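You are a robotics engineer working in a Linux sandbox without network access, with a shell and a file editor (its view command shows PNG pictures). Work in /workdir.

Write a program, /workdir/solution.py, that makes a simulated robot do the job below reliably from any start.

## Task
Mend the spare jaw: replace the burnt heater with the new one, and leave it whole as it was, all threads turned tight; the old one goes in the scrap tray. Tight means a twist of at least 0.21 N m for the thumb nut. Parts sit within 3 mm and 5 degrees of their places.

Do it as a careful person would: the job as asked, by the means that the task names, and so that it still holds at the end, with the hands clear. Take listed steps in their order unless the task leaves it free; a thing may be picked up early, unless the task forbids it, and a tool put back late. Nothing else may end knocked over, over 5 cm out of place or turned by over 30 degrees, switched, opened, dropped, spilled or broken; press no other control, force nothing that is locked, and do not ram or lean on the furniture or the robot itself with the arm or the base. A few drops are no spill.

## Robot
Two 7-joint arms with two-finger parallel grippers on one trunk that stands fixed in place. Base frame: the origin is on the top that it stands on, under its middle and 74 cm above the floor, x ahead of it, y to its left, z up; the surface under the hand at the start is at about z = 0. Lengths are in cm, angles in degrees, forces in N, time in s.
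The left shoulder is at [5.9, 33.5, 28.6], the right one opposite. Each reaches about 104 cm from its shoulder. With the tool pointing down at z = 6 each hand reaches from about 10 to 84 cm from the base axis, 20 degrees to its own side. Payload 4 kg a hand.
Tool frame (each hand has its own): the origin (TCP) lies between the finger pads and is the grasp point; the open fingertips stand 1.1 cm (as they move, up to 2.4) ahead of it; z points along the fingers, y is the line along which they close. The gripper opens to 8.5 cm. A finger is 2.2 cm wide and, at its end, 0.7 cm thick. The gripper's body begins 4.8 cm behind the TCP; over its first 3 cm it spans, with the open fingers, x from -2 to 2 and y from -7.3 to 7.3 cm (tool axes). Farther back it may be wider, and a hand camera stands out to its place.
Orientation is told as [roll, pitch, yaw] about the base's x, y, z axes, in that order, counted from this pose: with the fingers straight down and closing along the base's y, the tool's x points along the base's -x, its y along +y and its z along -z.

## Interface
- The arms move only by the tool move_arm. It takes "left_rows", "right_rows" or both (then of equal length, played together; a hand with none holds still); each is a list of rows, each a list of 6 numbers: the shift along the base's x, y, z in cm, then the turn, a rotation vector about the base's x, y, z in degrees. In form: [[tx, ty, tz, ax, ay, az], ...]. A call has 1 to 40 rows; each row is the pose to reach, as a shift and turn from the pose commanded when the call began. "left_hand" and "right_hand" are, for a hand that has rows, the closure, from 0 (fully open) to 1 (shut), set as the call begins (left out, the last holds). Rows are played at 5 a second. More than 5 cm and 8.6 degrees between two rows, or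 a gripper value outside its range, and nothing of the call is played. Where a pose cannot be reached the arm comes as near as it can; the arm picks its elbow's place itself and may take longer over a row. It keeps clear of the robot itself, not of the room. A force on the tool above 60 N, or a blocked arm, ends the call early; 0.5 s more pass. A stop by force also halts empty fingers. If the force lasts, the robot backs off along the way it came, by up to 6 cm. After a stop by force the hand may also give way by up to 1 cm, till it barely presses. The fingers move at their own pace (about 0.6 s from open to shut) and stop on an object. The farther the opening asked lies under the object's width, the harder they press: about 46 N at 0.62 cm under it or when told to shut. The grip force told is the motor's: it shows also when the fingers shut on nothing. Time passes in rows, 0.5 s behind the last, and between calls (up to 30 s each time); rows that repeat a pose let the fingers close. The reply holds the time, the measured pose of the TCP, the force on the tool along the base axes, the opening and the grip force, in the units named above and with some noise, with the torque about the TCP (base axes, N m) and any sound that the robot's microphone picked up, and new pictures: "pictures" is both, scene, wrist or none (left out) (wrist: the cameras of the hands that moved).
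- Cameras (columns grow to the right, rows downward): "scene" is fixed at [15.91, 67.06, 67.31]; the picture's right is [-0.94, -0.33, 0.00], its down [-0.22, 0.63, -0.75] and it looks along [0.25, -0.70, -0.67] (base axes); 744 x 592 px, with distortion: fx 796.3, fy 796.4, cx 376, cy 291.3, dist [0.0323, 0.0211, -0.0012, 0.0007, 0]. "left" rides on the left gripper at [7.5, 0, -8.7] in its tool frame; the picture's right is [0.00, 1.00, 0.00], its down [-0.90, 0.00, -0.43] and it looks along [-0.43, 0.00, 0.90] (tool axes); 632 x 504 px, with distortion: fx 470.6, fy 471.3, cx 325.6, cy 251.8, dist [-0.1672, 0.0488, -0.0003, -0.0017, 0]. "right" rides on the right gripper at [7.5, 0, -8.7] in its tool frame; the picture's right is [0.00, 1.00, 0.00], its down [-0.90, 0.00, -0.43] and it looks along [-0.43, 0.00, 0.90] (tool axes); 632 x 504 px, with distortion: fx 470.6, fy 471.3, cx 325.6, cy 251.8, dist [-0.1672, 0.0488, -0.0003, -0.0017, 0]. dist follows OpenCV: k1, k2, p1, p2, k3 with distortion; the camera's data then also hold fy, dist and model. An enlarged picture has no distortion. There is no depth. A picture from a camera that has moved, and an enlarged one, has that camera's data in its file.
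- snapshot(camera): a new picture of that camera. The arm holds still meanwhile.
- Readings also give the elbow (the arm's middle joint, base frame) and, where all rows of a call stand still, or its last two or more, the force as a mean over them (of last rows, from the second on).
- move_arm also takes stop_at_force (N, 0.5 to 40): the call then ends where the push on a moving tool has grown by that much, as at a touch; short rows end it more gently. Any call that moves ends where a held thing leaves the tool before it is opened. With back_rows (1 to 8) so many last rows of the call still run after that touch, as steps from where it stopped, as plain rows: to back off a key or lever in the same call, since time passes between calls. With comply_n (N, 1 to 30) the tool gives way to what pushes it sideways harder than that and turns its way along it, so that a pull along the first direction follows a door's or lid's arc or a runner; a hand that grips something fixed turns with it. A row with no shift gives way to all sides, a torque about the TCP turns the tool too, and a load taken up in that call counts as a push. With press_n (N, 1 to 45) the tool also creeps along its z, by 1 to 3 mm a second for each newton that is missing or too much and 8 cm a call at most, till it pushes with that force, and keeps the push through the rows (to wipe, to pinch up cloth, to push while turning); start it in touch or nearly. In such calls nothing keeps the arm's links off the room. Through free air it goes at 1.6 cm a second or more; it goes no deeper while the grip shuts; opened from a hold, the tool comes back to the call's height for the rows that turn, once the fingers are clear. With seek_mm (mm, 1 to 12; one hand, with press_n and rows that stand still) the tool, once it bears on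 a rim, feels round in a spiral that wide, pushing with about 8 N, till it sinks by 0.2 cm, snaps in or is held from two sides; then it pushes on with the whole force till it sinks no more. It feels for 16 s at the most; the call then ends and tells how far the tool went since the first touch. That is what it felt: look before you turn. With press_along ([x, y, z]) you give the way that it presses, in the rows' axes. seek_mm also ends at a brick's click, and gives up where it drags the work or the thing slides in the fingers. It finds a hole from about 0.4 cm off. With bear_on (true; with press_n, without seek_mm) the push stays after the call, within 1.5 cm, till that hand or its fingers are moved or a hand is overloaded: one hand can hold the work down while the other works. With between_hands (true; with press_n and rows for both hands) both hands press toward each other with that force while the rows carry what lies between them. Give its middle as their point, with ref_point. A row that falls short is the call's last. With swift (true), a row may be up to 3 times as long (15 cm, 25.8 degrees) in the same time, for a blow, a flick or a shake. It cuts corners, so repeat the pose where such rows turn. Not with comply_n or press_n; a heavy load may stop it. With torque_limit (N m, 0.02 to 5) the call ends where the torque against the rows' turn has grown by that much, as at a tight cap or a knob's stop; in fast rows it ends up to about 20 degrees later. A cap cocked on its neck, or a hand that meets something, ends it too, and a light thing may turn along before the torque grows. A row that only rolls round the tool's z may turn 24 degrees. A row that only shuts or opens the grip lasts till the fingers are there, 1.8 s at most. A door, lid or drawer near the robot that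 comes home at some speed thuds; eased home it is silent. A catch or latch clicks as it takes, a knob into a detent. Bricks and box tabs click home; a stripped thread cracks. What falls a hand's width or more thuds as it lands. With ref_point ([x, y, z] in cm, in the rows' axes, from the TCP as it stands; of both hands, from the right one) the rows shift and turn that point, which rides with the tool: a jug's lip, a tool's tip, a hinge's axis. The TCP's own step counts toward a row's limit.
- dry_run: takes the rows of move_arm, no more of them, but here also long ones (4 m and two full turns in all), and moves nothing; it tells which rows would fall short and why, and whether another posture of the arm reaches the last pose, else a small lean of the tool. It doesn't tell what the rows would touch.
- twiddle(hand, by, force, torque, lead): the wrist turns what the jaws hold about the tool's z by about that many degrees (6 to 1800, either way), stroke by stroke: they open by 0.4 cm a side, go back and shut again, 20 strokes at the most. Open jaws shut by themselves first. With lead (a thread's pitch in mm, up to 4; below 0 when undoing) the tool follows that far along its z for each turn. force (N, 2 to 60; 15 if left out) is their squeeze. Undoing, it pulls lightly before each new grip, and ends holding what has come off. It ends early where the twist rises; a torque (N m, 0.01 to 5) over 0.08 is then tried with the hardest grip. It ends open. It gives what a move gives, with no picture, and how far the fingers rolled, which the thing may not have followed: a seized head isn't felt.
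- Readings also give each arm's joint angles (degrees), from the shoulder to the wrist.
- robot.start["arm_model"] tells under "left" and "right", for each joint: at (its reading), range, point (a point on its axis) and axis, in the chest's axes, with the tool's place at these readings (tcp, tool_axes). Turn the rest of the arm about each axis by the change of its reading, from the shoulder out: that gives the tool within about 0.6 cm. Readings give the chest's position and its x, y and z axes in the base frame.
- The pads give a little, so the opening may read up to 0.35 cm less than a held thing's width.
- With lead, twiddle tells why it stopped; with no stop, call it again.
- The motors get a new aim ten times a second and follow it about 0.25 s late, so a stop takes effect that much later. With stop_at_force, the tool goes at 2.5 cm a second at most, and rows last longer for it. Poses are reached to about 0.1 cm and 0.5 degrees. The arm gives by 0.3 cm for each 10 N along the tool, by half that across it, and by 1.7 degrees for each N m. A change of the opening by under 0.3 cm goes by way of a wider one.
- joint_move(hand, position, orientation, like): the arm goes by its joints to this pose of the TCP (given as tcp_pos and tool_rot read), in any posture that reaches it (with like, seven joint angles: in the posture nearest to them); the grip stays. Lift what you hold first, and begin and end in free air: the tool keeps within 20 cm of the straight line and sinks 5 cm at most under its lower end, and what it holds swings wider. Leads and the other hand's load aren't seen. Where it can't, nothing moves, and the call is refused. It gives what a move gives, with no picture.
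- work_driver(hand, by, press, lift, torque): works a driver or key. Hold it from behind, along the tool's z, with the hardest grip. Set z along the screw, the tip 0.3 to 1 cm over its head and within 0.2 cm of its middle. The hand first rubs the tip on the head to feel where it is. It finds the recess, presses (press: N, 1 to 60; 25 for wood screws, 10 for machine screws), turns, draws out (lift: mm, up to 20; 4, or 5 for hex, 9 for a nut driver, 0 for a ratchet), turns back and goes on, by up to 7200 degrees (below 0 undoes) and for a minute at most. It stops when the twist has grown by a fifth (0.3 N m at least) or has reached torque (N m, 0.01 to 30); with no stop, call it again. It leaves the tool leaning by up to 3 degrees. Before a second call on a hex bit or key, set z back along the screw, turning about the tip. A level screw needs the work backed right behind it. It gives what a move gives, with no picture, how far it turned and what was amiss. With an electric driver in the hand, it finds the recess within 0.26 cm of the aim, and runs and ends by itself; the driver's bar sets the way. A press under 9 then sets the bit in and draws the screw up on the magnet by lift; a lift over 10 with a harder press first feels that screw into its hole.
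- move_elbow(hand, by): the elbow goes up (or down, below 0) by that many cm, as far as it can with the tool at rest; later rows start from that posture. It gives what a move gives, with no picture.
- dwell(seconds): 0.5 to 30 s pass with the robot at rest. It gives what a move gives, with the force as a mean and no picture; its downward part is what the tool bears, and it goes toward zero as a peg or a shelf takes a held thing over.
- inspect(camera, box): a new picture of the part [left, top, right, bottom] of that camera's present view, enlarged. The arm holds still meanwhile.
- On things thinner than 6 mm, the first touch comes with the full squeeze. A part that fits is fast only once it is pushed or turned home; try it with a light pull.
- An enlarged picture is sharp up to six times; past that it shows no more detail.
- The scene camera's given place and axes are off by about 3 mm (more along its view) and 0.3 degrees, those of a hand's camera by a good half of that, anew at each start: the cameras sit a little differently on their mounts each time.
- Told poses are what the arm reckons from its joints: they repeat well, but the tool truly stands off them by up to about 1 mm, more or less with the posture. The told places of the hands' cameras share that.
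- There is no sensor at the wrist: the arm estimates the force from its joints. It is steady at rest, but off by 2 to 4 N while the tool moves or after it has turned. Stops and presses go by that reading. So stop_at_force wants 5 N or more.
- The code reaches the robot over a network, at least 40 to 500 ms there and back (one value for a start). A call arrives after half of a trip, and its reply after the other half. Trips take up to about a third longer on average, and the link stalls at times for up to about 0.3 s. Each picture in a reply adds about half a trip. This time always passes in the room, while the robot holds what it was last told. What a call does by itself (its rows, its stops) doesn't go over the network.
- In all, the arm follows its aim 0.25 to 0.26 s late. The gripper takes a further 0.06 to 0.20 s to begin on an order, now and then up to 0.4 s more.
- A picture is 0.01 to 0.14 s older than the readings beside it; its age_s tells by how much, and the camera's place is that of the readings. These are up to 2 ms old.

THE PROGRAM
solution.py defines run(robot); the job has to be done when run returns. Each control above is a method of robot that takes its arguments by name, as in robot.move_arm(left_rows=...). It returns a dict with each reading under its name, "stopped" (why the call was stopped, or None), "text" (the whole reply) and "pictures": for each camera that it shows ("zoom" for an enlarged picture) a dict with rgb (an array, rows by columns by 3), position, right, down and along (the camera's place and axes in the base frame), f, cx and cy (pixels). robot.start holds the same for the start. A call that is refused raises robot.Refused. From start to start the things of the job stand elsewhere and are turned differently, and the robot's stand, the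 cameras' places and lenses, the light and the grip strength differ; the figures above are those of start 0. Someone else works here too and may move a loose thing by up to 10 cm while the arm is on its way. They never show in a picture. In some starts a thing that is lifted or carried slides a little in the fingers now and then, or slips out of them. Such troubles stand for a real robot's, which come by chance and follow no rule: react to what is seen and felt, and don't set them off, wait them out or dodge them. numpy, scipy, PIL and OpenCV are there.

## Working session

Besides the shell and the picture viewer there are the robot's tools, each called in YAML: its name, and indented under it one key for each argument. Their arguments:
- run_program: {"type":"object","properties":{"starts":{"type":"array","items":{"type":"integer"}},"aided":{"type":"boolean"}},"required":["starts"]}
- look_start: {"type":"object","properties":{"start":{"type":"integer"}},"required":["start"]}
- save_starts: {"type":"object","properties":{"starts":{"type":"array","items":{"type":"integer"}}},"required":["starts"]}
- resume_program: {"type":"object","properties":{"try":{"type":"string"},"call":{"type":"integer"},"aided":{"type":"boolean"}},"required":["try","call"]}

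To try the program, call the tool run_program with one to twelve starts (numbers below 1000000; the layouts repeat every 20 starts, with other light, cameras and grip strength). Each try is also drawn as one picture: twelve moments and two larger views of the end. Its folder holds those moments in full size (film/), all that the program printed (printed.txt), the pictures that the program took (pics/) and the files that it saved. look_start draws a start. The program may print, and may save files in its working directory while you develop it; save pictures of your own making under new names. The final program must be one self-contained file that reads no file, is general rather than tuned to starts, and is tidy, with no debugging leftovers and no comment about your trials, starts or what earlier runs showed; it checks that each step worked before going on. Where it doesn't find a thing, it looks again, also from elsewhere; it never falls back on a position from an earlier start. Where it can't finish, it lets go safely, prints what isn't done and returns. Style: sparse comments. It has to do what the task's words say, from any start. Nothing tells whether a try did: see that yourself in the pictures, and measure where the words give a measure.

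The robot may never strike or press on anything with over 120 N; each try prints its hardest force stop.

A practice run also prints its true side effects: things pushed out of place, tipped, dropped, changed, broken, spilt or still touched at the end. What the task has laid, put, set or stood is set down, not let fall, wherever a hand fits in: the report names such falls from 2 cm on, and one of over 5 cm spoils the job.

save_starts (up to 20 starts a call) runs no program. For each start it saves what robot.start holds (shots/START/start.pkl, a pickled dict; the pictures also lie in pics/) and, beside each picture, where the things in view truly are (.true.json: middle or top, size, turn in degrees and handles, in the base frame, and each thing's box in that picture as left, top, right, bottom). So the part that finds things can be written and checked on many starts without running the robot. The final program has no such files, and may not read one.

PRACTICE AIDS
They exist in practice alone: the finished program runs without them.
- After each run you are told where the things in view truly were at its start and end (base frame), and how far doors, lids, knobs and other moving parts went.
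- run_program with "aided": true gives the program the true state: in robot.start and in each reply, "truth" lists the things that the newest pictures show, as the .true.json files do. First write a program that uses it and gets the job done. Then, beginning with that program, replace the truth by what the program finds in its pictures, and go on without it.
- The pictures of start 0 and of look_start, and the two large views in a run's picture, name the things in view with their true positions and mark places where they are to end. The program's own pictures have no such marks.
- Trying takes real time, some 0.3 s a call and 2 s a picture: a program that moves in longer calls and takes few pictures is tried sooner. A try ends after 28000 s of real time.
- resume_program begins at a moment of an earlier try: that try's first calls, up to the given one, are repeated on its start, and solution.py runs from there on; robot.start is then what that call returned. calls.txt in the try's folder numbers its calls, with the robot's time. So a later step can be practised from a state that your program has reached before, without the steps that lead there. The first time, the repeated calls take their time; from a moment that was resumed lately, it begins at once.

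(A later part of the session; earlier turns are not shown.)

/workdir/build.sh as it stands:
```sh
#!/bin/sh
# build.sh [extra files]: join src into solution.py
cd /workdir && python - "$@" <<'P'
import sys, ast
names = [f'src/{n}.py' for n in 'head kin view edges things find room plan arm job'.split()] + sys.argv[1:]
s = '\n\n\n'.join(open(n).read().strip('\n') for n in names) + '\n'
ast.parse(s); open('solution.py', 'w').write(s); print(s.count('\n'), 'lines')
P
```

```bash
cd /workdir && ./build.sh && cp solution.py fallback_v3.py && rm -rf src_v3 && cp -r src src_v3 && cat dev/show.sh && for s in 811 803 804 805 819 807 915; do echo "=== $s"; grep -nE '^(thumb|spacer|crimp|new h|burnt)|>> (bring|find)|= (examine|settle|verify_seat|measure_jaw)' runs/026_start$s/log.txt | cut -c1-190; done
```

```text
1709 lines
#!/bin/sh
# show.sh run from to [width]
sed -n "$2,$3p" /workdir/runs/$1/log.txt | sed -E "s/ j \[[^]]*\]//; s/ F \[[^]]*\] Mz [-0-9.]*//; s/stopped in row ([0-9]+) \((right|left) hand\): the force on.*/F-stop \1/" | cut -c1-${4:-210}
=== 811
73:  = measure_jaw -> [26.47, 4.97, 269.92] (7.2s)
79:>> bring thumb nut<on the jaw [26.48, 11.17, 8.2, 269.92, 0.0]> on the bench
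134:>> bring thumb nut<on the jaw [26.46, -1.23, 8.2, 269.92, 0.0]> on the bench
190:>> bring spacer sleeve<on the jaw [26.48, 11.17, 6.6, 269.92, 0.0]> on the bench
219:>> bring spacer sleeve<on the jaw [26.46, -1.23, 6.6, 269.92, 0.0]> on the bench
245:>> bring crimp bar<on the jaw [26.47, 4.97, 4.9, 269.92, 0.0]> on the bench
274:>> bring burnt heater<on the jaw [26.47, 4.97, 4.3, 269.92, 0.0]> in the scrap tray
304:>> bring new heater<on the bench [4.86, 18.71, 0.8, 89.56, 0.0]> on the jaw
343:  = verify_seat new heater<on the jaw [26.47, 4.97, 4.3, 269.92, 0.0]> -> True 
344:>> bring crimp bar<on the bench [39.02, -24.0, 0.9, 270.02, 0.0]> on the jaw
366:crimp bar: it is no longer in the fingers
370:>> find crimp bar<lost [39.0, -24.07, 0.9, 270.06, 0.0]>
385:  = examine crimp bar<lost [39.0, -24.07, 0.9, 270.06, 0.0]> [39.0, -24.07] 14.00 -> (1.01 [39.05, -23.95, 0.89, 89.04, 0.12, -3.5]) (25.7s)
386:  = settle crimp bar [39.05, -23.95, 0.89, 89.04, 0.12, -3.5] -> (crimp bar [39.05, -23.95, 0.9, 89.04, 0.0]) 
412:>> find crimp bar<on the bench [39.0, -22.0, 0.9, 89.92, 0.0]>
426:  = examine crimp bar<lost [39.0, -22.0, 0.9, 89.92, 0.0]> [39.0, -22.0] 14.00 -> (0.92 [39.08, -22.08, 0.72, 89.98, -0.04, -4.44]) (23.3s)
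427:  = settle crimp bar [39.08, -22.08, 0.72, 89.98, -0.04, -4.44] -> (crimp bar [39.08, -22.08, 0.9, 89.98, 0.0]) 
464:  = verify_seat crimp bar<on the jaw [26.47, 4.97, 4.9, 269.92, 0.0]> -> True 
465:>> bring spacer sleeve<on the bench [14.99, 10.04, 0.8, 209.92, 0.0]> on the jaw
490:spacer sleeve: it left the fingers
493:>> find spacer sleeve<lost [22.76, 10.85, 0.8, 230.2, 0.0]>
509:  = examine spacer sleeve<lost [22.76, 10.85, 0.8, 230.2, 0.0]> [22.76, 10.85] 14.00 -> (0.85 [16.61, 10.14, 0.74, 263.35, -0.46, -0.0]) (9.9s)
510:  = settle spacer sleeve [16.61, 10.14, 0.74, 263.35, -0.46, -0.0] -> (spacer sleeve [16.61, 10.14, 0.8, 263.35, 0.0]) 
536:>> find spacer sleeve<on the bench [15.0, 10.0, 0.8, 209.92, 0.0]>
551:  = examine spacer sleeve<lost [15.0, 10.0, 0.8, 209.92, 0.0]> [15.0, 10.0] 14.00 -> (0.94 [14.91, 9.97, 0.77, 0.8, 0.36, 0.0]) (10.2s)
552:  = settle spacer sleeve [14.91, 9.97, 0.77, 0.8, 0.36, 0.0] -> (spacer sleeve [14.91, 9.97, 0.8, 0.8, 0.0]) 
589:  = verify_seat spacer sleeve<on the jaw [26.48, 11.17, 6.6, 179.92, 0.0]> -> True 
590:>> bring spacer sleeve<on the bench [20.95, 22.02, 0.8, 209.92, 0.0]> on the jaw
627:  = verify_seat spacer sleeve<on the jaw [26.46, -1.23, 6.6, 179.92, 0.0]> -> True 
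628:>> bring thumb nut<on the bench [28.91, 21.95, 0.8, 209.92, 0.0]> on the jaw
715:  = verify_seat thumb nut<on the jaw [26.48, 11.17, 8.2, 329.92, 0.0]> -> True 
716:>> bring thumb nut<on the bench [16.96, -0.05, 0.8, 209.92, 0.0]> on the jaw
807:  = verify_seat thumb nut<on the jaw [26.46, -1.23, 8.2, 329.92, 0.0]> -> True 
=== 803
72:  = measure_jaw -> [31.54, 5.03, 270.08] (7.1s)
78:>> bring thumb nut<on the jaw [31.53, 11.23, 8.2, 270.08, 0.0]> on the bench
135:>> bring thumb nut<on the jaw [31.55, -1.17, 8.2, 270.08, 0.0]> on the bench
193:>> bring spacer sleeve<on the jaw [31.53, 11.23, 6.6, 270.08, 0.0]> on the bench
222:>> bring spacer sleeve<on the jaw [31.55, -1.17, 6.6, 270.08, 0.0]> on the bench
252:>> bring crimp bar<on the jaw [31.54, 5.03, 4.9, 270.08, 0.0]> on the bench
282:>> bring burnt heater<on the jaw [31.54, 5.03, 4.3, 270.08, 0.0]> in the scrap tray
312:>> bring new heater<on the bench [42.32, 20.08, 0.8, 160.48, 0.0]> on the jaw
354:>> find new heater<on the jaw [31.54, 5.03, 4.3, 270.08, 0.0]>
369:  = examine new heater<lost [31.54, 5.03, 4.3, 270.08, 0.0]> [31.54, 5.03] 14.00 -> (0.91 [31.56, 4.98, 4.21, 270.29, 0.29, 1.5]) (18.5s)
370:  = verify_seat new heater<on the jaw [31.54, 5.03, 4.3, 270.08, 0.0]> -> True (18.6s)
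371:>> bring crimp bar<on the bench [17.13, 18.17, 0.9, 225.31, 0.0]> on the jaw
410:crimp bar: the right arm fell short of its goal
427:  = verify_seat crimp bar<on the jaw [31.54, 5.03, 4.9, 270.08, 0.0]> -> True 
428:>> bring spacer sleeve<on the bench [29.15, 22.14, 0.8, 210.08, 0.0]> on the jaw
465:  = verify_seat spacer sleeve<on the jaw [31.53, 11.23, 6.6, 180.08, 0.0]> -> True 
466:>> bring spacer sleeve<on the bench [41.07, -9.92, 0.8, 270.08, 0.0]> on the jaw
504:  = verify_seat spacer sleeve<on the jaw [31.55, -1.17, 6.6, 180.08, 0.0]> -> True 
505:>> bring thumb nut<on the bench [19.13, 9.98, 0.8, 210.08, 0.0]> on the jaw
525:thumb nut: it is no longer in the fingers
529:>> find thumb nut<lost [19.09, 9.97, 0.8, 330.09, 0.0]>
544:  = examine thumb nut<lost [19.09, 9.97, 0.8, 330.09, 0.0]> [19.09, 9.97] 14.00 -> (0.99 [19.02, 10.06, 0.73, -11.98, 0.61, -0.0]) (10.3s)
545:  = settle thumb nut [19.02, 10.06, 0.73, -11.98, 0.61, -0.0] -> (thumb nut [19.02, 10.06, 0.8, -11.98, 0.0]) 
570:>> find thumb nut<on the bench [19.0, 10.0, 0.8, 210.08, 0.0]>
585:  = examine thumb nut<lost [19.0, 10.0, 0.8, 210.08, 0.0]> [19.0, 10.0] 14.00 -> (0.97 [19.07, 10.05, 0.74, 222.49, 0.85, -0.0]) (9.6s)
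586:  = settle thumb nut [19.07, 10.05, 0.74, 222.49, 0.85, -0.0] -> (thumb nut [19.07, 10.05, 0.8, 222.49, 0.0]) 
665:  = verify_seat thumb nut<on the jaw [31.53, 11.23, 8.2, 330.08, 0.0]> -> True 
666:>> bring thumb nut<on the bench [21.1, 2.08, 0.8, 210.08, 0.0]> on the jaw
751:  = verify_seat thumb nut<on the jaw [31.55, -1.17, 8.2, 330.08, 0.0]> -> True 
=== 804
71:  = measure_jaw -> [54.89, -3.47, 0.0] (6.9s)
77:>> bring thumb nut<on the jaw [48.69, -3.47, 8.2, 0.0, 0.0]> on the bench
133:>> bring thumb nut<on the jaw [61.09, -3.47, 8.2, 0.0, 0.0]> on the bench
190:>> bring spacer sleeve<on the jaw [48.69, -3.47, 6.6, 0.0, 0.0]> on the bench
220:>> bring spacer sleeve<on the jaw [61.09, -3.47, 6.6, 0.0, 0.0]> on the bench
250:>> bring crimp bar<on the jaw [54.89, -3.47, 4.9, 0.0, 0.0]> on the bench
280:>> bring burnt heater<on the jaw [54.89, -3.47, 4.3, 0.0, 0.0]> in the scrap tray
309:>> bring new heater<on the bench [44.64, 5.48, 0.8, 160.8, 0.0]> on the jaw
344:  = verify_seat new heater<on the jaw [54.89, -3.47, 4.3, 180.0, 0.0]> -> True 
345:>> bring crimp bar<on the bench [38.81, -15.8, 0.9, 134.98, 0.0]> on the jaw
382:  = verify_seat crimp bar<on the jaw [54.89, -3.47, 4.9, 180.0, 0.0]> -> True 
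383:>> bring spacer sleeve<on the bench [46.98, -13.86, 0.8, 240.0, 0.0]> on the jaw
420:  = verify_seat spacer sleeve<on the jaw [48.69, -3.47, 6.6, 180.0, 0.0]> -> True 
421:>> bring spacer sleeve<on the bench [52.91, -17.93, 0.8, 240.0, 0.0]> on the jaw
458:  = verify_seat spacer sleeve<on the jaw [61.09, -3.47, 6.6, 180.0, 0.0]> -> True 
459:>> bring thumb nut<on the bench [36.92, -3.98, 0.8, 240.0, 0.0]> on the jaw
543:  = verify_seat thumb nut<on the jaw [48.69, -3.47, 8.2, 300.0, 0.0]> -> True 
544:>> bring thumb nut<on the bench [58.93, -13.93, 0.8, 240.0, 0.0]> on the jaw
567:thumb nut: it is no longer in the fingers
570:>> find thumb nut<lost [58.97, -13.97, 0.8, 299.97, 0.0]>
585:  = examine thumb nut<lost [58.97, -13.97, 0.8, 299.97, 0.0]> [58.97, -13.97] 14.00 -> (0.94 [60.42, -12.59, 0.81, 72.58, 0.77, 0.0]) (9.4s)
586:  = settle thumb nut [60.42, -12.59, 0.81, 72.58, 0.77, 0.0] -> (thumb nut [60.42, -12.59, 0.81, 72.58, 0.0]) 
610:>> find thumb nut<on the bench [61.0, -16.0, 0.8, 180.0, 0.0]>
625:  = examine thumb nut<lost [61.0, -16.0, 0.8, 180.0, 0.0]> [61.0, -16.0] 14.00 -> (0.99 [60.95, -15.95, 0.8, 338.05, 1.41, -0.0]) (8.3s)
626:  = settle thumb nut [60.95, -15.95, 0.8, 338.05, 1.41, -0.0] -> (thumb nut [60.95, -15.95, 0.8, 338.05, 0.0]) 
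713:  = verify_seat thumb nut<on the jaw [61.09, -3.47, 8.2, 300.0, 0.0]> -> True 
=== 805
73:  = measure_jaw -> [21.55, -0.07, 270.02] (6.3s)
79:>> bring thumb nut<on the jaw [21.55, 6.13, 8.2, 270.02, 0.0]> on the bench
137:>> bring thumb nut<on the jaw [21.55, -6.27, 8.2, 270.02, 0.0]> on the bench
195:>> bring spacer sleeve<on the jaw [21.55, 6.13, 6.6, 270.02, 0.0]> on the bench
222:>> bring spacer sleeve<on the jaw [21.55, -6.27, 6.6, 270.02, 0.0]> on the bench
250:>> bring crimp bar<on the jaw [21.55, -0.07, 4.9, 270.02, 0.0]> on the bench
280:>> bring burnt heater<on the jaw [21.55, -0.07, 4.3, 270.02, 0.0]> in the scrap tray
310:>> bring new heater<on the bench [3.95, 9.42, 0.8, 138.36, 0.0]> on the jaw
334:>> find new heater<lost [3.79, 9.88, 0.8, 318.49, 0.0]>
355:  = examine new heater<lost [3.79, 9.88, 0.8, 318.49, 0.0]> [3.79, 9.88] 14.00 -> (0.94 [3.76, 9.77, 0.59, 138.81, -0.09, -2.09]) (11.1s)
356:  = settle new heater [3.76, 9.77, 0.59, 138.81, -0.09, -2.09] -> (new heater [3.76, 9.77, 0.8, 138.81, 0.0]) 
385:>> find new heater<on the bench [31.0, 16.0, 0.8, 360.02, 0.0]>
404:  = examine new heater<lost [31.0, 16.0, 0.8, 360.02, 0.0]> [31.0, 16.0] 14.00 -> (0.95 [30.96, 16.09, 0.84, 0.61, 0.03, 9.34]) (13.7s)
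405:  = settle new heater [30.96, 16.09, 0.84, 0.61, 0.03, 9.34] -> (new heater [30.96, 16.09, 0.84, 0.61, 0.0]) 
446:  = verify_seat new heater<on the jaw [21.55, -0.07, 4.3, 90.02, 0.0]> -> True 
447:>> bring crimp bar<on the bench [11.07, -12.11, 0.9, 90.35, 0.0]> on the jaw
485:  = verify_seat crimp bar<on the jaw [21.55, -0.07, 4.9, 90.02, 0.0]> -> True 
486:>> bring spacer sleeve<on the bench [31.0, -0.04, 0.8, 30.02, 0.0]> on the jaw
520:  = verify_seat spacer sleeve<on the jaw [21.55, 6.13, 6.6, 60.02, 0.0]> -> True 
521:>> bring spacer sleeve<on the bench [31.05, -6.06, 0.8, 30.02, 0.0]> on the jaw
556:  = verify_seat spacer sleeve<on the jaw [21.55, -6.27, 6.6, 60.02, 0.0]> -> True 
557:>> bring thumb nut<on the bench [31.05, 5.96, 0.8, 30.02, 0.0]> on the jaw
637:  = verify_seat thumb nut<on the jaw [21.55, 6.13, 8.2, 210.02, 0.0]> -> True 
638:>> bring thumb nut<on the bench [31.06, -15.95, 0.8, 150.02, 0.0]> on the jaw
716:  = verify_seat thumb nut<on the jaw [21.55, -6.27, 8.2, 210.02, 0.0]> -> True 
=== 819
73:  = measure_jaw -> [31.41, 0.01, 270.01] (7.5s)
79:>> bring thumb nut<on the jaw [31.41, 6.21, 8.2, 270.01, 0.0]> on the bench
137:>> bring thumb nut<on the jaw [31.41, -6.19, 8.2, 270.01, 0.0]> on the bench
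195:>> bring spacer sleeve<on the jaw [31.41, 6.21, 6.6, 270.01, 0.0]> on the bench
223:>> bring spacer sleeve<on the jaw [31.41, -6.19, 6.6, 270.01, 0.0]> on the bench
252:>> bring crimp bar<on the jaw [31.41, 0.01, 4.9, 270.01, 0.0]> on the bench
282:>> bring burnt heater<on the jaw [31.41, 0.01, 4.3, 270.01, 0.0]> in the scrap tray
312:>> bring new heater<on the bench [22.34, 22.69, 0.8, -2.76, 0.0]> on the jaw
356:  = verify_seat new heater<on the jaw [31.41, 0.01, 4.3, 270.01, 0.0]> -> True 
357:>> bring crimp bar<on the bench [12.91, 12.07, 0.9, 270.4, 0.0]> on the jaw
394:  = verify_seat crimp bar<on the jaw [31.41, 0.01, 4.9, 270.01, 0.0]> -> True 
395:>> bring spacer sleeve<on the bench [20.86, 8.1, 0.8, 210.01, 0.0]> on the jaw
429:  = verify_seat spacer sleeve<on the jaw [31.41, 6.21, 6.6, 180.01, 0.0]> -> True 
430:>> bring spacer sleeve<on the bench [22.93, 16.21, 0.8, 210.01, 0.0]> on the jaw
467:  = verify_seat spacer sleeve<on the jaw [31.41, -6.19, 6.6, 180.01, 0.0]> -> True 
468:>> bring thumb nut<on the bench [32.84, 18.05, 0.8, 210.01, 0.0]> on the jaw
491:thumb nut: it is no longer in the fingers
494:>> find thumb nut<lost [32.78, 18.06, 0.8, 179.95, 0.0]>
509:  = examine thumb nut<lost [32.78, 18.06, 0.8, 179.95, 0.0]> [32.78, 18.06] 14.00 -> (0.37 [32.03, 5.04, 8.15, 179.5, 93.37, 0.0]) (9.6s)
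530:  = examine thumb nut<lost [32.78, 18.06, 0.8, 179.95, 0.0]> [20.23, -39.97] 6.00 -> (0.82 [20.4, -39.8, 1.46, 178.2, 89.54, 0.0]) (8.1s)
531:  = settle thumb nut [20.4, -39.8, 1.46, 178.2, 89.54, 0.0] -> (thumb nut [20.4, -39.8, 1.47, 178.2, 90.0]) 
556:>> find thumb nut<on the bench [27.0, 18.0, 1.47, 180.01, 90.0]>
570:  = examine thumb nut<lost [27.0, 18.0, 1.47, 180.01, 90.0]> [27.0, 18.0] 14.00 -> (0.93 [27.0, 16.72, 1.48, 180.57, 89.58, -0.0]) (9.1s)
571:  = settle thumb nut [27.0, 16.72, 1.48, 180.57, 89.58, -0.0] -> (thumb nut [27.0, 16.72, 1.48, 180.57, 90.0]) 
597:>> find thumb nut<on the bench [19.0, 16.0, 0.8, 270.01, 0.0]>
612:  = examine thumb nut<lost [19.0, 16.0, 0.8, 270.01, 0.0]> [19.0, 16.0] 14.00 -> (0.97 [19.01, 16.09, 0.75, 8.15, 0.22, 0.0]) (8.2s)
613:  = settle thumb nut [19.01, 16.09, 0.75, 8.15, 0.22, 0.0] -> (thumb nut [19.01, 16.09, 0.8, 8.15, 0.0]) 
697:  = verify_seat thumb nut<on the jaw [31.41, 6.21, 8.2, 330.01, 0.0]> -> True 
698:>> bring thumb nut<on the bench [18.86, 0.04, 0.8, 270.01, 0.0]> on the jaw
720:thumb nut: it is no longer in the fingers
724:>> find thumb nut<lost [18.95, -0.05, 0.8, 299.95, 0.0]>
739:  = examine thumb nut<lost [18.95, -0.05, 0.8, 299.95, 0.0]> [18.95, -0.05] 14.00 -> (0.99 [19.71, 0.57, 0.82, -13.08, 0.74, -0.0]) (9.4s)
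740:  = settle thumb nut [19.71, 0.57, 0.82, -13.08, 0.74, -0.0] -> (thumb nut [19.71, 0.57, 0.82, -13.08, 0.0]) 
766:>> find thumb nut<on the bench [19.0, 0.0, 0.8, 210.01, 0.0]>
781:  = examine thumb nut<lost [19.0, 0.0, 0.8, 210.01, 0.0]> [19.0, 0.0] 14.00 -> (0.97 [18.88, 0.09, 0.77, -12.46, 0.38, 0.0]) (9.9s)
782:  = settle thumb nut [18.88, 0.09, 0.77, -12.46, 0.38, 0.0] -> (thumb nut [18.88, 0.09, 0.8, -12.46, 0.0]) 
804:thumb nut: it is no longer in the fingers
808:>> find thumb nut<lost [18.88, 0.13, 0.8, 167.5, 0.0]>
822:  = examine thumb nut<lost [18.88, 0.13, 0.8, 167.5, 0.0]> [18.88, 0.13] 14.00 -> (0.89 [19.02, -4.28, 0.72, 328.64, 178.35, 0.0]) (10.7s)
823:  = settle thumb nut [19.02, -4.28, 0.72, 328.64, 178.35, 0.0] -> (thumb nut [19.02, -4.28, 0.8, 328.64, -180.0]) 
849:>> find thumb nut<on the bench [19.0, -4.0, 1.47, 90.01, -90.0]>
863:  = examine thumb nut<lost [19.0, -4.0, 1.47, 90.01, -90.0]> [19.0, -4.0] 14.00 -> (0.88 [18.97, -4.05, 1.42, 270.29, 89.43, -0.0]) (9.3s)
864:  = settle thumb nut [18.97, -4.05, 1.42, 270.29, 89.43, -0.0] -> (thumb nut [18.97, -4.05, 1.47, 270.29, 90.0]) 
896:>> find thumb nut<on the bench [19.0, 10.0, 0.8, 270.01, 0.0]>
915:  = examine thumb nut<lost [19.0, 10.0, 0.8, 270.01, 0.0]> [19.0, 10.0] 14.00 -> (0.97 [18.93, 10.03, 0.8, 186.1, -0.12, -0.0]) (8.9s)
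916:  = settle thumb nut [18.93, 10.03, 0.8, 186.1, -0.12, -0.0] -> (thumb nut [18.93, 10.03, 0.8, 186.1, 0.0]) 
1002:  = verify_seat thumb nut<on the jaw [31.41, -6.19, 8.2, 330.01, 0.0]> -> True 
=== 807
71:  = measure_jaw -> [31.54, -4.99, 270.13] (7.2s)
77:>> bring thumb nut<on the jaw [31.52, 1.21, 8.2, 270.13, 0.0]> on the bench
133:>> bring thumb nut<on the jaw [31.55, -11.19, 8.2, 270.13, 0.0]> on the bench
188:>> bring spacer sleeve<on the jaw [31.52, 1.21, 6.6, 270.13, 0.0]> on the bench
217:>> bring spacer sleeve<on the jaw [31.55, -11.19, 6.6, 270.13, 0.0]> on the bench
246:>> bring crimp bar<on the jaw [31.54, -4.99, 4.9, 270.13, 0.0]> on the bench
275:>> bring burnt heater<on the jaw [31.54, -4.99, 4.3, 270.13, 0.0]> in the scrap tray
308:>> bring new heater<on the bench [23.97, 20.42, 0.8, 46.15, 0.0]> on the jaw
344:  = verify_seat new heater<on the jaw [31.54, -4.99, 4.3, 270.13, 0.0]> -> True 
345:>> bring crimp bar<on the bench [15.04, 10.01, 0.9, 270.22, 0.0]> on the jaw
382:  = verify_seat crimp bar<on the jaw [31.54, -4.99, 4.9, 270.13, 0.0]> -> True 
383:>> bring spacer sleeve<on the bench [31.13, 12.13, 0.8, 210.13, 0.0]> on the jaw
419:  = verify_seat spacer sleeve<on the jaw [31.52, 1.21, 6.6, 180.13, 0.0]> -> True 
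420:>> bring spacer sleeve<on the bench [21.25, 10.2, 0.8, 210.13, 0.0]> on the jaw
457:  = verify_seat spacer sleeve<on the jaw [31.55, -11.19, 6.6, 180.13, 0.0]> -> True 
458:>> bring thumb nut<on the bench [21.08, 2.05, 0.8, 210.13, 0.0]> on the jaw
478:thumb nut: it is no longer in the fingers
482:>> find thumb nut<lost [21.15, 2.01, 0.8, 210.15, 0.0]>
497:  = examine thumb nut<lost [21.15, 2.01, 0.8, 210.15, 0.0]> [21.15, 2.01] 14.00 -> (0.89 [20.96, 3.95, 0.83, 180.3, -0.74, -0.0]) (10.4s)
498:  = settle thumb nut [20.96, 3.95, 0.83, 180.3, -0.74, -0.0] -> (thumb nut [20.96, 3.95, 0.83, 180.3, 0.0]) 
524:>> find thumb nut<on the bench [21.0, 2.0, 0.8, 150.13, 0.0]>
538:  = examine thumb nut<lost [21.0, 2.0, 0.8, 150.13, 0.0]> [21.0, 2.0] 14.00 -> (0.98 [21.05, 2.05, 0.72, 263.59, 0.97, -0.0]) (8.1s)
539:  = settle thumb nut [21.05, 2.05, 0.72, 263.59, 0.97, -0.0] -> (thumb nut [21.05, 2.05, 0.8, 263.59, 0.0]) 
626:  = verify_seat thumb nut<on the jaw [31.52, 1.21, 8.2, 330.13, 0.0]> -> True 
627:>> bring thumb nut<on the bench [43.03, -23.97, 0.8, 270.13, 0.0]> on the jaw
741:  = verify_seat thumb nut<on the jaw [31.55, -11.19, 8.2, 300.13, 0.0]> -> True 
=== 915
75:  = measure_jaw -> [26.46, -0.11, 269.85] (6.9s)
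81:>> bring thumb nut<on the jaw [26.47, 6.09, 8.2, 269.85, 0.0]> on the bench
140:>> bring thumb nut<on the jaw [26.44, -6.31, 8.2, 269.85, 0.0]> on the bench
199:>> bring spacer sleeve<on the jaw [26.47, 6.09, 6.6, 269.85, 0.0]> on the bench
228:>> bring spacer sleeve<on the jaw [26.44, -6.31, 6.6, 269.85, 0.0]> on the bench
257:>> bring crimp bar<on the jaw [26.46, -0.11, 4.9, 269.85, 0.0]> on the bench
286:>> bring burnt heater<on the jaw [26.46, -0.11, 4.3, 269.85, 0.0]> in the scrap tray
314:>> bring new heater<on the bench [13.35, 4.47, 0.8, 117.92, 0.0]> on the jaw
390:  = verify_seat new heater<on the jaw [26.46, -0.11, 4.3, 89.85, 0.0]> -> True 
391:>> bring crimp bar<on the bench [37.01, -20.13, 0.9, 89.86, 0.0]> on the jaw
414:crimp bar: it is no longer in the fingers
417:>> find crimp bar<lost [36.97, -20.15, 0.9, 89.85, 0.0]>
432:  = examine crimp bar<lost [36.97, -20.15, 0.9, 89.85, 0.0]> [36.97, -20.15] 14.00 -> (0.80 [35.91, -20.38, 0.98, 85.67, 0.84, -17.88]) (27.1s)
433:  = settle crimp bar [35.91, -20.38, 0.98, 85.67, 0.84, -17.88] -> (crimp bar [35.91, -20.38, 0.98, 85.67, 0.0]) 
459:>> find crimp bar<on the bench [37.0, -16.0, 0.9, 89.85, 0.0]>
474:  = examine crimp bar<lost [37.0, -16.0, 0.9, 89.85, 0.0]> [37.0, -16.0] 14.00 -> (1.05 [37.0, -15.99, 0.82, 89.58, -0.09, 2.72]) (31.7s)
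475:  = settle crimp bar [37.0, -15.99, 0.82, 89.58, -0.09, 2.72] -> (crimp bar [37.0, -15.99, 0.9, 89.58, 0.0]) 
512:  = verify_seat crimp bar<on the jaw [26.46, -0.11, 4.9, 89.85, 0.0]> -> True 
513:>> bring spacer sleeve<on the bench [13.08, -10.1, 0.8, 149.85, 0.0]> on the jaw
547:  = verify_seat spacer sleeve<on the jaw [26.47, 6.09, 6.6, 149.85, 0.0]> -> True 
548:>> bring spacer sleeve<on the bench [16.98, -20.1, 0.8, 149.85, 0.0]> on the jaw
584:  = verify_seat spacer sleeve<on the jaw [26.44, -6.31, 6.6, 179.85, 0.0]> -> True 
585:>> bring thumb nut<on the bench [16.75, -6.27, 0.8, 209.85, 0.0]> on the jaw
670:  = verify_seat thumb nut<on the jaw [26.47, 6.09, 8.2, 209.85, 0.0]> -> True 
671:>> bring thumb nut<on the bench [17.01, -14.03, 0.8, 149.85, 0.0]> on the jaw
762:  = verify_seat thumb nut<on the jaw [26.44, -6.31, 8.2, 209.85, 0.0]> -> True 
```

```bash
cd /workdir && sh dev/show.sh 026_start803 336 356 230; echo ...; sh dev/show.sh 026_start803 396 428 230; echo; sh dev/show.sh 026_start805 318 336 230; echo;  sh dev/show.sh 026_start807 655 700 200
```

```text
>> fit new heater<in the hand [42.65, 19.94, 0.8, 340.86, 0.0]> [31.54, 5.03, 4.3, 270.08, 0.0]
#203 snap right TRUTH ('new he', [31.6, 5.0, 10.3], 90.0, 0)
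  = fit_held new heater [31.61, 5.12, 10.31] -> ([0.06, 0.02, -0.03, 0.56, -0.33] 0.88) 
#204 t554 mo r 1  [31.57, 5.04, 12.41] [0.0, 0.1, -90.1] w 1.6 
#205 t556 mo r 2  [31.56, 5.06, 7.37] [0.0, 0.1, -90.0] w 1.6 
#206 t558 mo r 9 {'_force': 7} [31.51, 5.12, 6.76] [-0.1, 0.1, -90.0] w 1.6 !! F-stop 8
#207 t560 mo r 5 {'_force': 7} [31.51, 5.11, 6.73] [0.0, 0.2, -90.1] w 1.6 !! F-stop 5
#208 t561 mo r 2  [31.54, 5.1, 7.44] [0.0, 0.1, -90.1] w 1.6 
#209 snap right TRUTH ('new he', [31.6, 5.1, 5.3], 90.0, 0)
  = fit_held new heater [31.58, 5.17, 5.32] -> ([-0.05, -0.02, 0.17, 2.45, -0.16] 1.00) 
#210 t563 mo r 1  [31.54, 5.1, 7.43] [0.0, 0.1, -90.1] w 1.6 
#211 t564 mo r 1  [31.55, 5.1, 7.39] [0.0, 0.1, -89.6] w 1.6 
#212 t567 mo r 9 {'_force': 7} [31.49, 5.04, 6.43] [0.0, -0.2, -89.7] w 1.6 !! F-stop 9
#213 t568 mo r 1 {'t_hand': 0.65} [31.49, 5.03, 6.42] [0.0, -0.2, -89.7] w 3.0 
#214 t569 mo r 1  [31.52, 5.06, 7.94] [0.0, -0.1, -89.7] w 3.0 
#215 snap right TRUTH ('new he', [31.5, 5.0, 4.3], 90.0, 0)
  = fit_held new heater [31.54, 5.03, 4.3] -> ([-0.22, 0.0, 0.33, 1.28, 0.19] 0.82) 
#216 t571 mo r 2  [31.53, 5.0, 12.38] [0.0, -0.1, -89.7] w 3.0 
>> find new heater<on the jaw [31.54, 5.03, 4.3, 270.08, 0.0]>
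  = plan (.) -> 30 
#218 t573 mo r 4 {'t_hand': 0.0} [33.78, 9.03, 22.41] [-0.2, -0.1, -119.9] w 8.46 
...
  = approach 1 -> Plan(right 3.6 None [31.5, 5.0, 6.6, 270.1, 0.0]) 
>> fit crimp bar<in the hand [17.14, 18.16, 0.9, 225.3, 0.0]> [31.54, 5.03, 4.9, 270.08, 0.0]
#241 snap right TRUTH ('crimp ', [31.6, 4.9, 10.7], -90.0, 0)
  = fit_held crimp bar [31.59, 5.07, 10.66] -> ([0.08, -0.01, 0.02, -0.48, 0.06] 1.00) 
#242 t625 mo r 1  [31.53, 5.16, 12.41] [-0.1, 0.3, -89.7] w 3.0 
#243 t626 mo r 1  [31.5, 5.13, 11.41] [0.2, -0.2, -89.7] w 3.0 
#244 t634 mo r 37 {'_force': 7} [31.5, 5.13, 7.04] [0.1, 0.2, -89.7] w 3.0 !! F-stop 35
#245 t636 mo r 5 {'_force': 7} [31.51, 5.09, 7.04] [0.0, 0.3, -89.7] w 3.0 !! F-stop 4
#246 t639 mo r 9  [31.52, 5.14, 11.41] [-0.3, -0.1, -89.7] w 3.0 
#247 snap right TRUTH ('crimp ', [31.5, 5.0, 9.4], -90.0, 0)
  = fit_held crimp bar [31.59, 5.13, 9.66] -> ([-0.37, 0.0, -0.15, -1.03, 0.21] 0.81) 
#248 t640 mo r 1  [31.54, 4.8, 11.6] [0.0, 1.2, -90.2] w 3.0 
#249 t642 mo r 1  [31.52, 4.81, 11.59] [-0.2, 1.0, -89.7] w 3.0 
#250 t642 mo r 1  [31.5, 4.81, 11.58] [0.2, 1.0, -89.7] w 3.0 
crimp bar: the right arm fell short of its goal
#251 t644 mo r 1  [31.54, 4.16, 11.83] [0.1, 0.7, -89.7] w 3.0 
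  = plan [0.0] (.) crimp bar<in the hand [17.14, 18.16, 0.9, 225.3, 0.0]> -> 1 
#253 t645 mo r 1  [31.63, 4.09, 11.86] [-0.3, 1.0, -90.2] w 3.0 
#254 t646 mo r 1  [31.54, 4.7, 12.36] [0.4, 1.0, -89.7] w 3.0 
  = approach 1 -> Plan(right 2.2 None [31.5, 4.7, 6.7, 270.1, 1.0]) 
>> fit crimp bar<in the hand [17.14, 18.16, 0.9, 225.3, 0.0]> [31.54, 5.03, 4.9, 270.08, 0.0]
#255 snap right TRUTH ('crimp ', [31.6, 4.7, 10.4], -90.0, 1)
  = fit_held crimp bar [31.62, 5.1, 10.53] -> ([0.35, -0.01, -0.2, 0.65, 0.08] 0.99) 
#256 t648 mo r 1  [31.55, 5.09, 12.34] [0.1, 0.6, -89.7] w 3.0 
#257 t649 mo r 1  [31.54, 5.11, 11.7] [0.2, -0.1, -89.8] w 3.0 
#258 t657 mo r 36 {'_force': 7} [31.51, 5.07, 7.02] [0.1, 0.2, -89.7] w 3.0 !! F-stop 36
#259 t659 mo r 1 {'t_hand': 0.49} [31.53, 5.11, 7.02] [0.0, 0.2, -90.2] w 4.37 
#260 t660 mo r 1  [31.54, 5.16, 8.54] [0.1, 0.3, -90.2] w 4.37 
#261 snap right TRUTH ('crimp ', [31.6, 5.0, 5.0], -90.0, 0)
  = fit_held crimp bar [31.54, 5.03, 4.9] -> ([-0.08, 0.03, 0.03, 0.02, -0.2] 0.89) 
#262 t661 mo r 1  [31.5, 5.14, 12.46] [0.2, 0.3, -90.2] w 4.37 
  = verify_seat crimp bar<on the jaw [31.54, 5.03, 4.9, 270.08, 0.0]> -> True 
>> bring spacer sleeve<on the bench [29.15, 22.14, 0.8, 210.08, 0.0]> on the jaw

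#189 t486 mo l 8  [32.36, -4.61, 37.93] [-0.1, 0.2, 135.0] w 8.48 
#190 t492 jo l 0  [45.41, 32.83, 73.03] [-64.9, -0.1, 89.9] w 8.48 
#191 t495 jo r 0  [31.37, 3.33, 37.95] [-0.1, -0.1, -41.7] w 8.51 
#193 t498 mo r 10 {'t_hand': 0.65} [2.03, 11.11, 12.4] [0.2, 0.1, -41.6] w 2.97 
  = approach 36 3.00 -> Plan(right 42.2 [55.0, 18.0, 0.0, 72.0, -0.0, 91.0, 84.0] [2.0, 11.1, 7.3, 318.4, 0.0]) 
#194 snap right 
  = part_candidates new heater [3.95, 9.42] 12.00 -> ((0.99 3.55 10.02 140.00) (0.49 -4.05 0.82 80.00) (0.41 -0.25 4.62 15.00)) 
  = fit_part new heater [3.55, 10.02, 140.0] 0.80 -> ([3.79, 9.88, 138.49] 0.85) 
  = sight new heater<on the bench [3.79, 9.88, 0.8, 318.49, 0.0]> [3.95, 9.42] 12.00 -> True 
#195 t500 mo r 2  [1.87, 11.58, 7.38] [0.2, 0.1, -41.6] w 2.97 
#196 snap right 
  = part_candidates new heater [3.79, 9.88] 12.00 -> ((0.96 3.59 10.08 140.00) (0.35 -1.01 5.28 35.00) (0.33 -3.81 2.68 45.00)) 
  = fit_part new heater [3.59, 10.08, 140.0] 0.80 -> ([3.88, 9.8, 138.7] 0.52) 
  = sight new heater<on the bench [3.79, 9.88, 0.8, 318.49, 0.0]> [3.79, 9.88] 12.00 -> False 
#197 t503 mo r 6  [1.89, 11.57, 12.45] [0.2, 0.2, -41.6] w 2.97 
>> pick new heater<lost [3.79, 9.88, 0.8, 318.49, 0.0]> on the jaw
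>> find new heater<lost [3.79, 9.88, 0.8, 318.49, 0.0]>
  = plan (.) -> 14 
#198 t504 mo r 1  [1.88, 11.57, 12.4] [0.2, 0.2, -41.6] w 2.97 

  = fit_held thumb nut [31.54, -11.18, 10.64] -> ([-0.03, -0.01, 0.04, 0.81, -0.0] 0.87) 
#405 t890 mo r 1  [31.57, -11.22, 12.37] [-0.1, 0.2, -59.7] w 2.83 
#406 t890 mo r 1  [31.55, -11.18, 11.35] [-0.1, 0.2, -59.7] w 2.83 
#407 t893 mo r 12 {'_force': 6} [31.53, -11.22, 10.84] [-0.2, 0.1, -60.1] w 2.83 !! F-stop 8
#408 t894 mo r 7 {'_force': 6} [31.53, -11.22, 10.71] [-0.1, 0.2, -60.1] w 2.83 !! F-stop 5
#409 t896 mo r 6 {'_force': 6} [31.53, -11.22, 10.71] [-0.1, 0.2, -60.1] w 2.83 !! F-stop 4
#410 t900 mo r 16  [31.48, -11.2, 10.64] [0.3, 0.1, 123.9] w 2.83 
#411 t901 mo r 3  [31.48, -11.2, 10.64] [0.3, 0.1, 123.9] w 2.83 
#412 t902 mo r 3  [31.48, -11.2, 10.64] [0.3, 0.1, 123.8] w 2.83 
  = is_caught 0.60 -> True 
>> tighten thumb nut<in the hand [43.05, -23.98, 0.8, 300.13, 0.0]> [31.55, -11.19, 8.2, 300.13, 0.0]
#413 t904 mo r 1 {'t_hand': 0.51} [31.51, -11.18, 10.66] [0.2, 0.1, 123.8] w 4.12 
#414 t908 mo r 19 {'t_hand': 0.56} [31.55, -11.14, 10.57] [0.1, -0.1, -59.9] w 3.81 
#415 t910 mo r 1 {'t_hand': 1.0} [31.5, -11.2, 10.63] [-0.1, -0.1, -59.8] w 2.8 
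#416 t911 mo r 16 {'_limit': 0.25} [31.51, -11.2, 10.62] [-0.1, -0.2, -95.8] w 2.8 !! stopped in row 4 (right hand): the torque grew by the amount asked; the commanded pose is now the measured one
#417 t917 tw r 0 {'by': 45, 'force': 30, 'lead': 1.25, 'torque': 0.33} [31.52, -11.2, 10.6] [-0.1, -0.1, -140.8] w 4.2 !! fingers rolled: 45.0 | strokes: 1
#418 t920 mo r 11 {'t_hand': 0.56} [31.53, -11.19, 10.58] [0.4, -0.2, -59.6] w 3.81 
#419 t921 mo r 1 {'t_hand': 1.0} [31.49, -11.21, 10.58] [0.3, -0.2, -59.7] w 2.88 
#420 t922 mo r 16 {'_limit': 0.25} [31.48, -11.21, 10.55] [0.3, -0.2, -86.1] w 2.88 !! stopped in row 3 (right hand): the torque grew by the amount asked; the commanded pose is now the measured one
#421 t928 tw r 0 {'by': 45, 'force': 30, 'lead': 1.25, 'torque': 0.33} [31.48, -11.2, 10.53] [0.3, -0.2, -131.2] w 4.28 !! fingers rolled: 45.0 | strokes: 1
#422 t930 mo r 10 {'t_hand': 0.56} [31.54, -11.24, 10.54] [0.1, 0.2, -59.6] w 3.75 
#423 t932 mo r 1 {'t_hand': 1.0} [31.52, -11.26, 10.53] [0.0, 0.2, -59.7] w 2.8 
#424 t936 mo r 16 {'_limit': 0.25} [31.45, -11.17, 10.48] [0.1, 0.1, 124.2] w 2.8 
#425 t941 mo r 19 {'t_hand': 0.56} [31.6, -11.21, 10.42] [-0.2, 0.3, -59.8] w 3.81 
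#426 t942 mo r 1 {'t_hand': 1.0} [31.52, -11.24, 10.41] [0.0, 0.3, -59.9] w 2.83 
#427 t944 mo r 16 {'_limit': 0.25} [31.49, -11.24, 10.39] [0.0, 0.3, -97.0] w 2.83 !! stopped in row 5 (right hand): the torque grew by the amount asked; the commanded pose is now the measured one
#428 t949 tw r 0 {'by': 45, 'force': 30, 'lead': 1.25, 'torque': 0.33} [31.47, -11.24, 10.39] [-0.1, 0.3, -142.0] w 4.2 !! fingers rolled: 45.0 | strokes: 1
#429 t952 mo r 11 {'t_hand': 0.56} [31.64, -11.23, 10.41] [-0.1, -0.4, -59.8] w 3.81 
#430 t954 mo r 1 {'t_hand': 1.0} [31.46, -11.18, 10.42] [-0.4, -0.4, -59.8] w 2.88 
#431 t955 mo r 16 {'_limit': 0.25} [31.47, -11.18, 10.4] [-0.4, -0.1, -91.7] w 2.88 !! stopped in row 4 (right hand): the torque grew by the amount asked; the commanded pose is now the measured one
#432 t961 tw r 0 {'by': 45, 'force': 30, 'lead': 1.25, 'torque': 0.33} [31.48, -11.2, 10.38] [-0.3, -0.2, -136.7] w 4.28 !! fingers rolled: 45.0 | strokes: 1
#433 t964 mo r 11 {'t_hand': 0.56} [31.58, -11.18, 10.35] [0.2, -0.3, -59.9] w 3.75 
#434 t965 mo r 1 {'t_hand': 1.0} [31.48, -11.24, 10.35] [0.0, -0.4, -59.6] w 2.88 
#435 t968 mo r 16 {'_limit': 0.25} [31.44, -11.23, 10.31] [0.1, -0.5, -143.0] w 2.83 !! stopped in row 8 (right hand): the torque grew by the amount asked; the commanded pose is now the measured one
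#436 t973 tw r 0 {'by': 45, 'force': 30, 'lead': 1.25, 'torque': 0.33} [31.44, -11.2, 10.3] [0.2, -0.3, 172.1] w 4.23 !! fingers rolled: 45.0 | strokes: 1
#437 t977 mo r 15 {'t_hand': 0.56} [31.59, -11.16, 10.27] [0.0, 0.0, -59.5] w 3.72 
#438 t978 mo r 1 {'t_hand': 1.0} [31.54, -11.28, 10.26] [-0.2, 0.0, -59.6] w 2.88 
#439 t979 mo r 16 {'_limit': 0.25} [31.52, -11.29, 10.25] [-0.2, 0.0, -71.5] w 2.88 !! stopped in row 3 (right hand): the torque grew by the amount asked; the commanded pose is now the measured one
#440 t985 tw r 0 {'by': 45, 'force': 30, 'lead': 1.25, 'torque': 0.33} [31.52, -11.23, 10.23] [-0.2, 0.0, -116.6] w 4.28 !! fingers rolled: 45.0 | strokes: 1
#441 t987 mo r 9 {'t_hand': 0.56} [31.57, -11.27, 10.21] [0.0, -0.2, -59.8] w 3.75 
#442 t988 mo r 1 {'t_hand': 1.0} [31.54, -11.29, 10.22] [-0.1, -0.3, -59.8] w 2.88 
#443 t992 mo r 16 {'_limit': 0.25} [31.42, -11.15, 10.13] [0.0, -0.2, 123.8] w 2.88 
#444 t997 mo r 19 {'t_hand': 0.56} [31.57, -11.23, 10.14] [0.3, 0.0, -59.9] w 3.75 
#445 t999 mo r 1 {'t_hand': 1.0} [31.53, -11.27, 10.14] [0.1, -0.1, -60.0] w 2.83 
#446 t1004 mo r 16 {'_limit': 0.25} [31.45, -11.17, 10.06] [0.2, -0.2, 123.9] w 2.83 
#447 t1008 mo r 19 {'t_hand': 0.56} [31.56, -11.23, 10.11] [0.2, -0.2, -59.7] w 3.72 
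```

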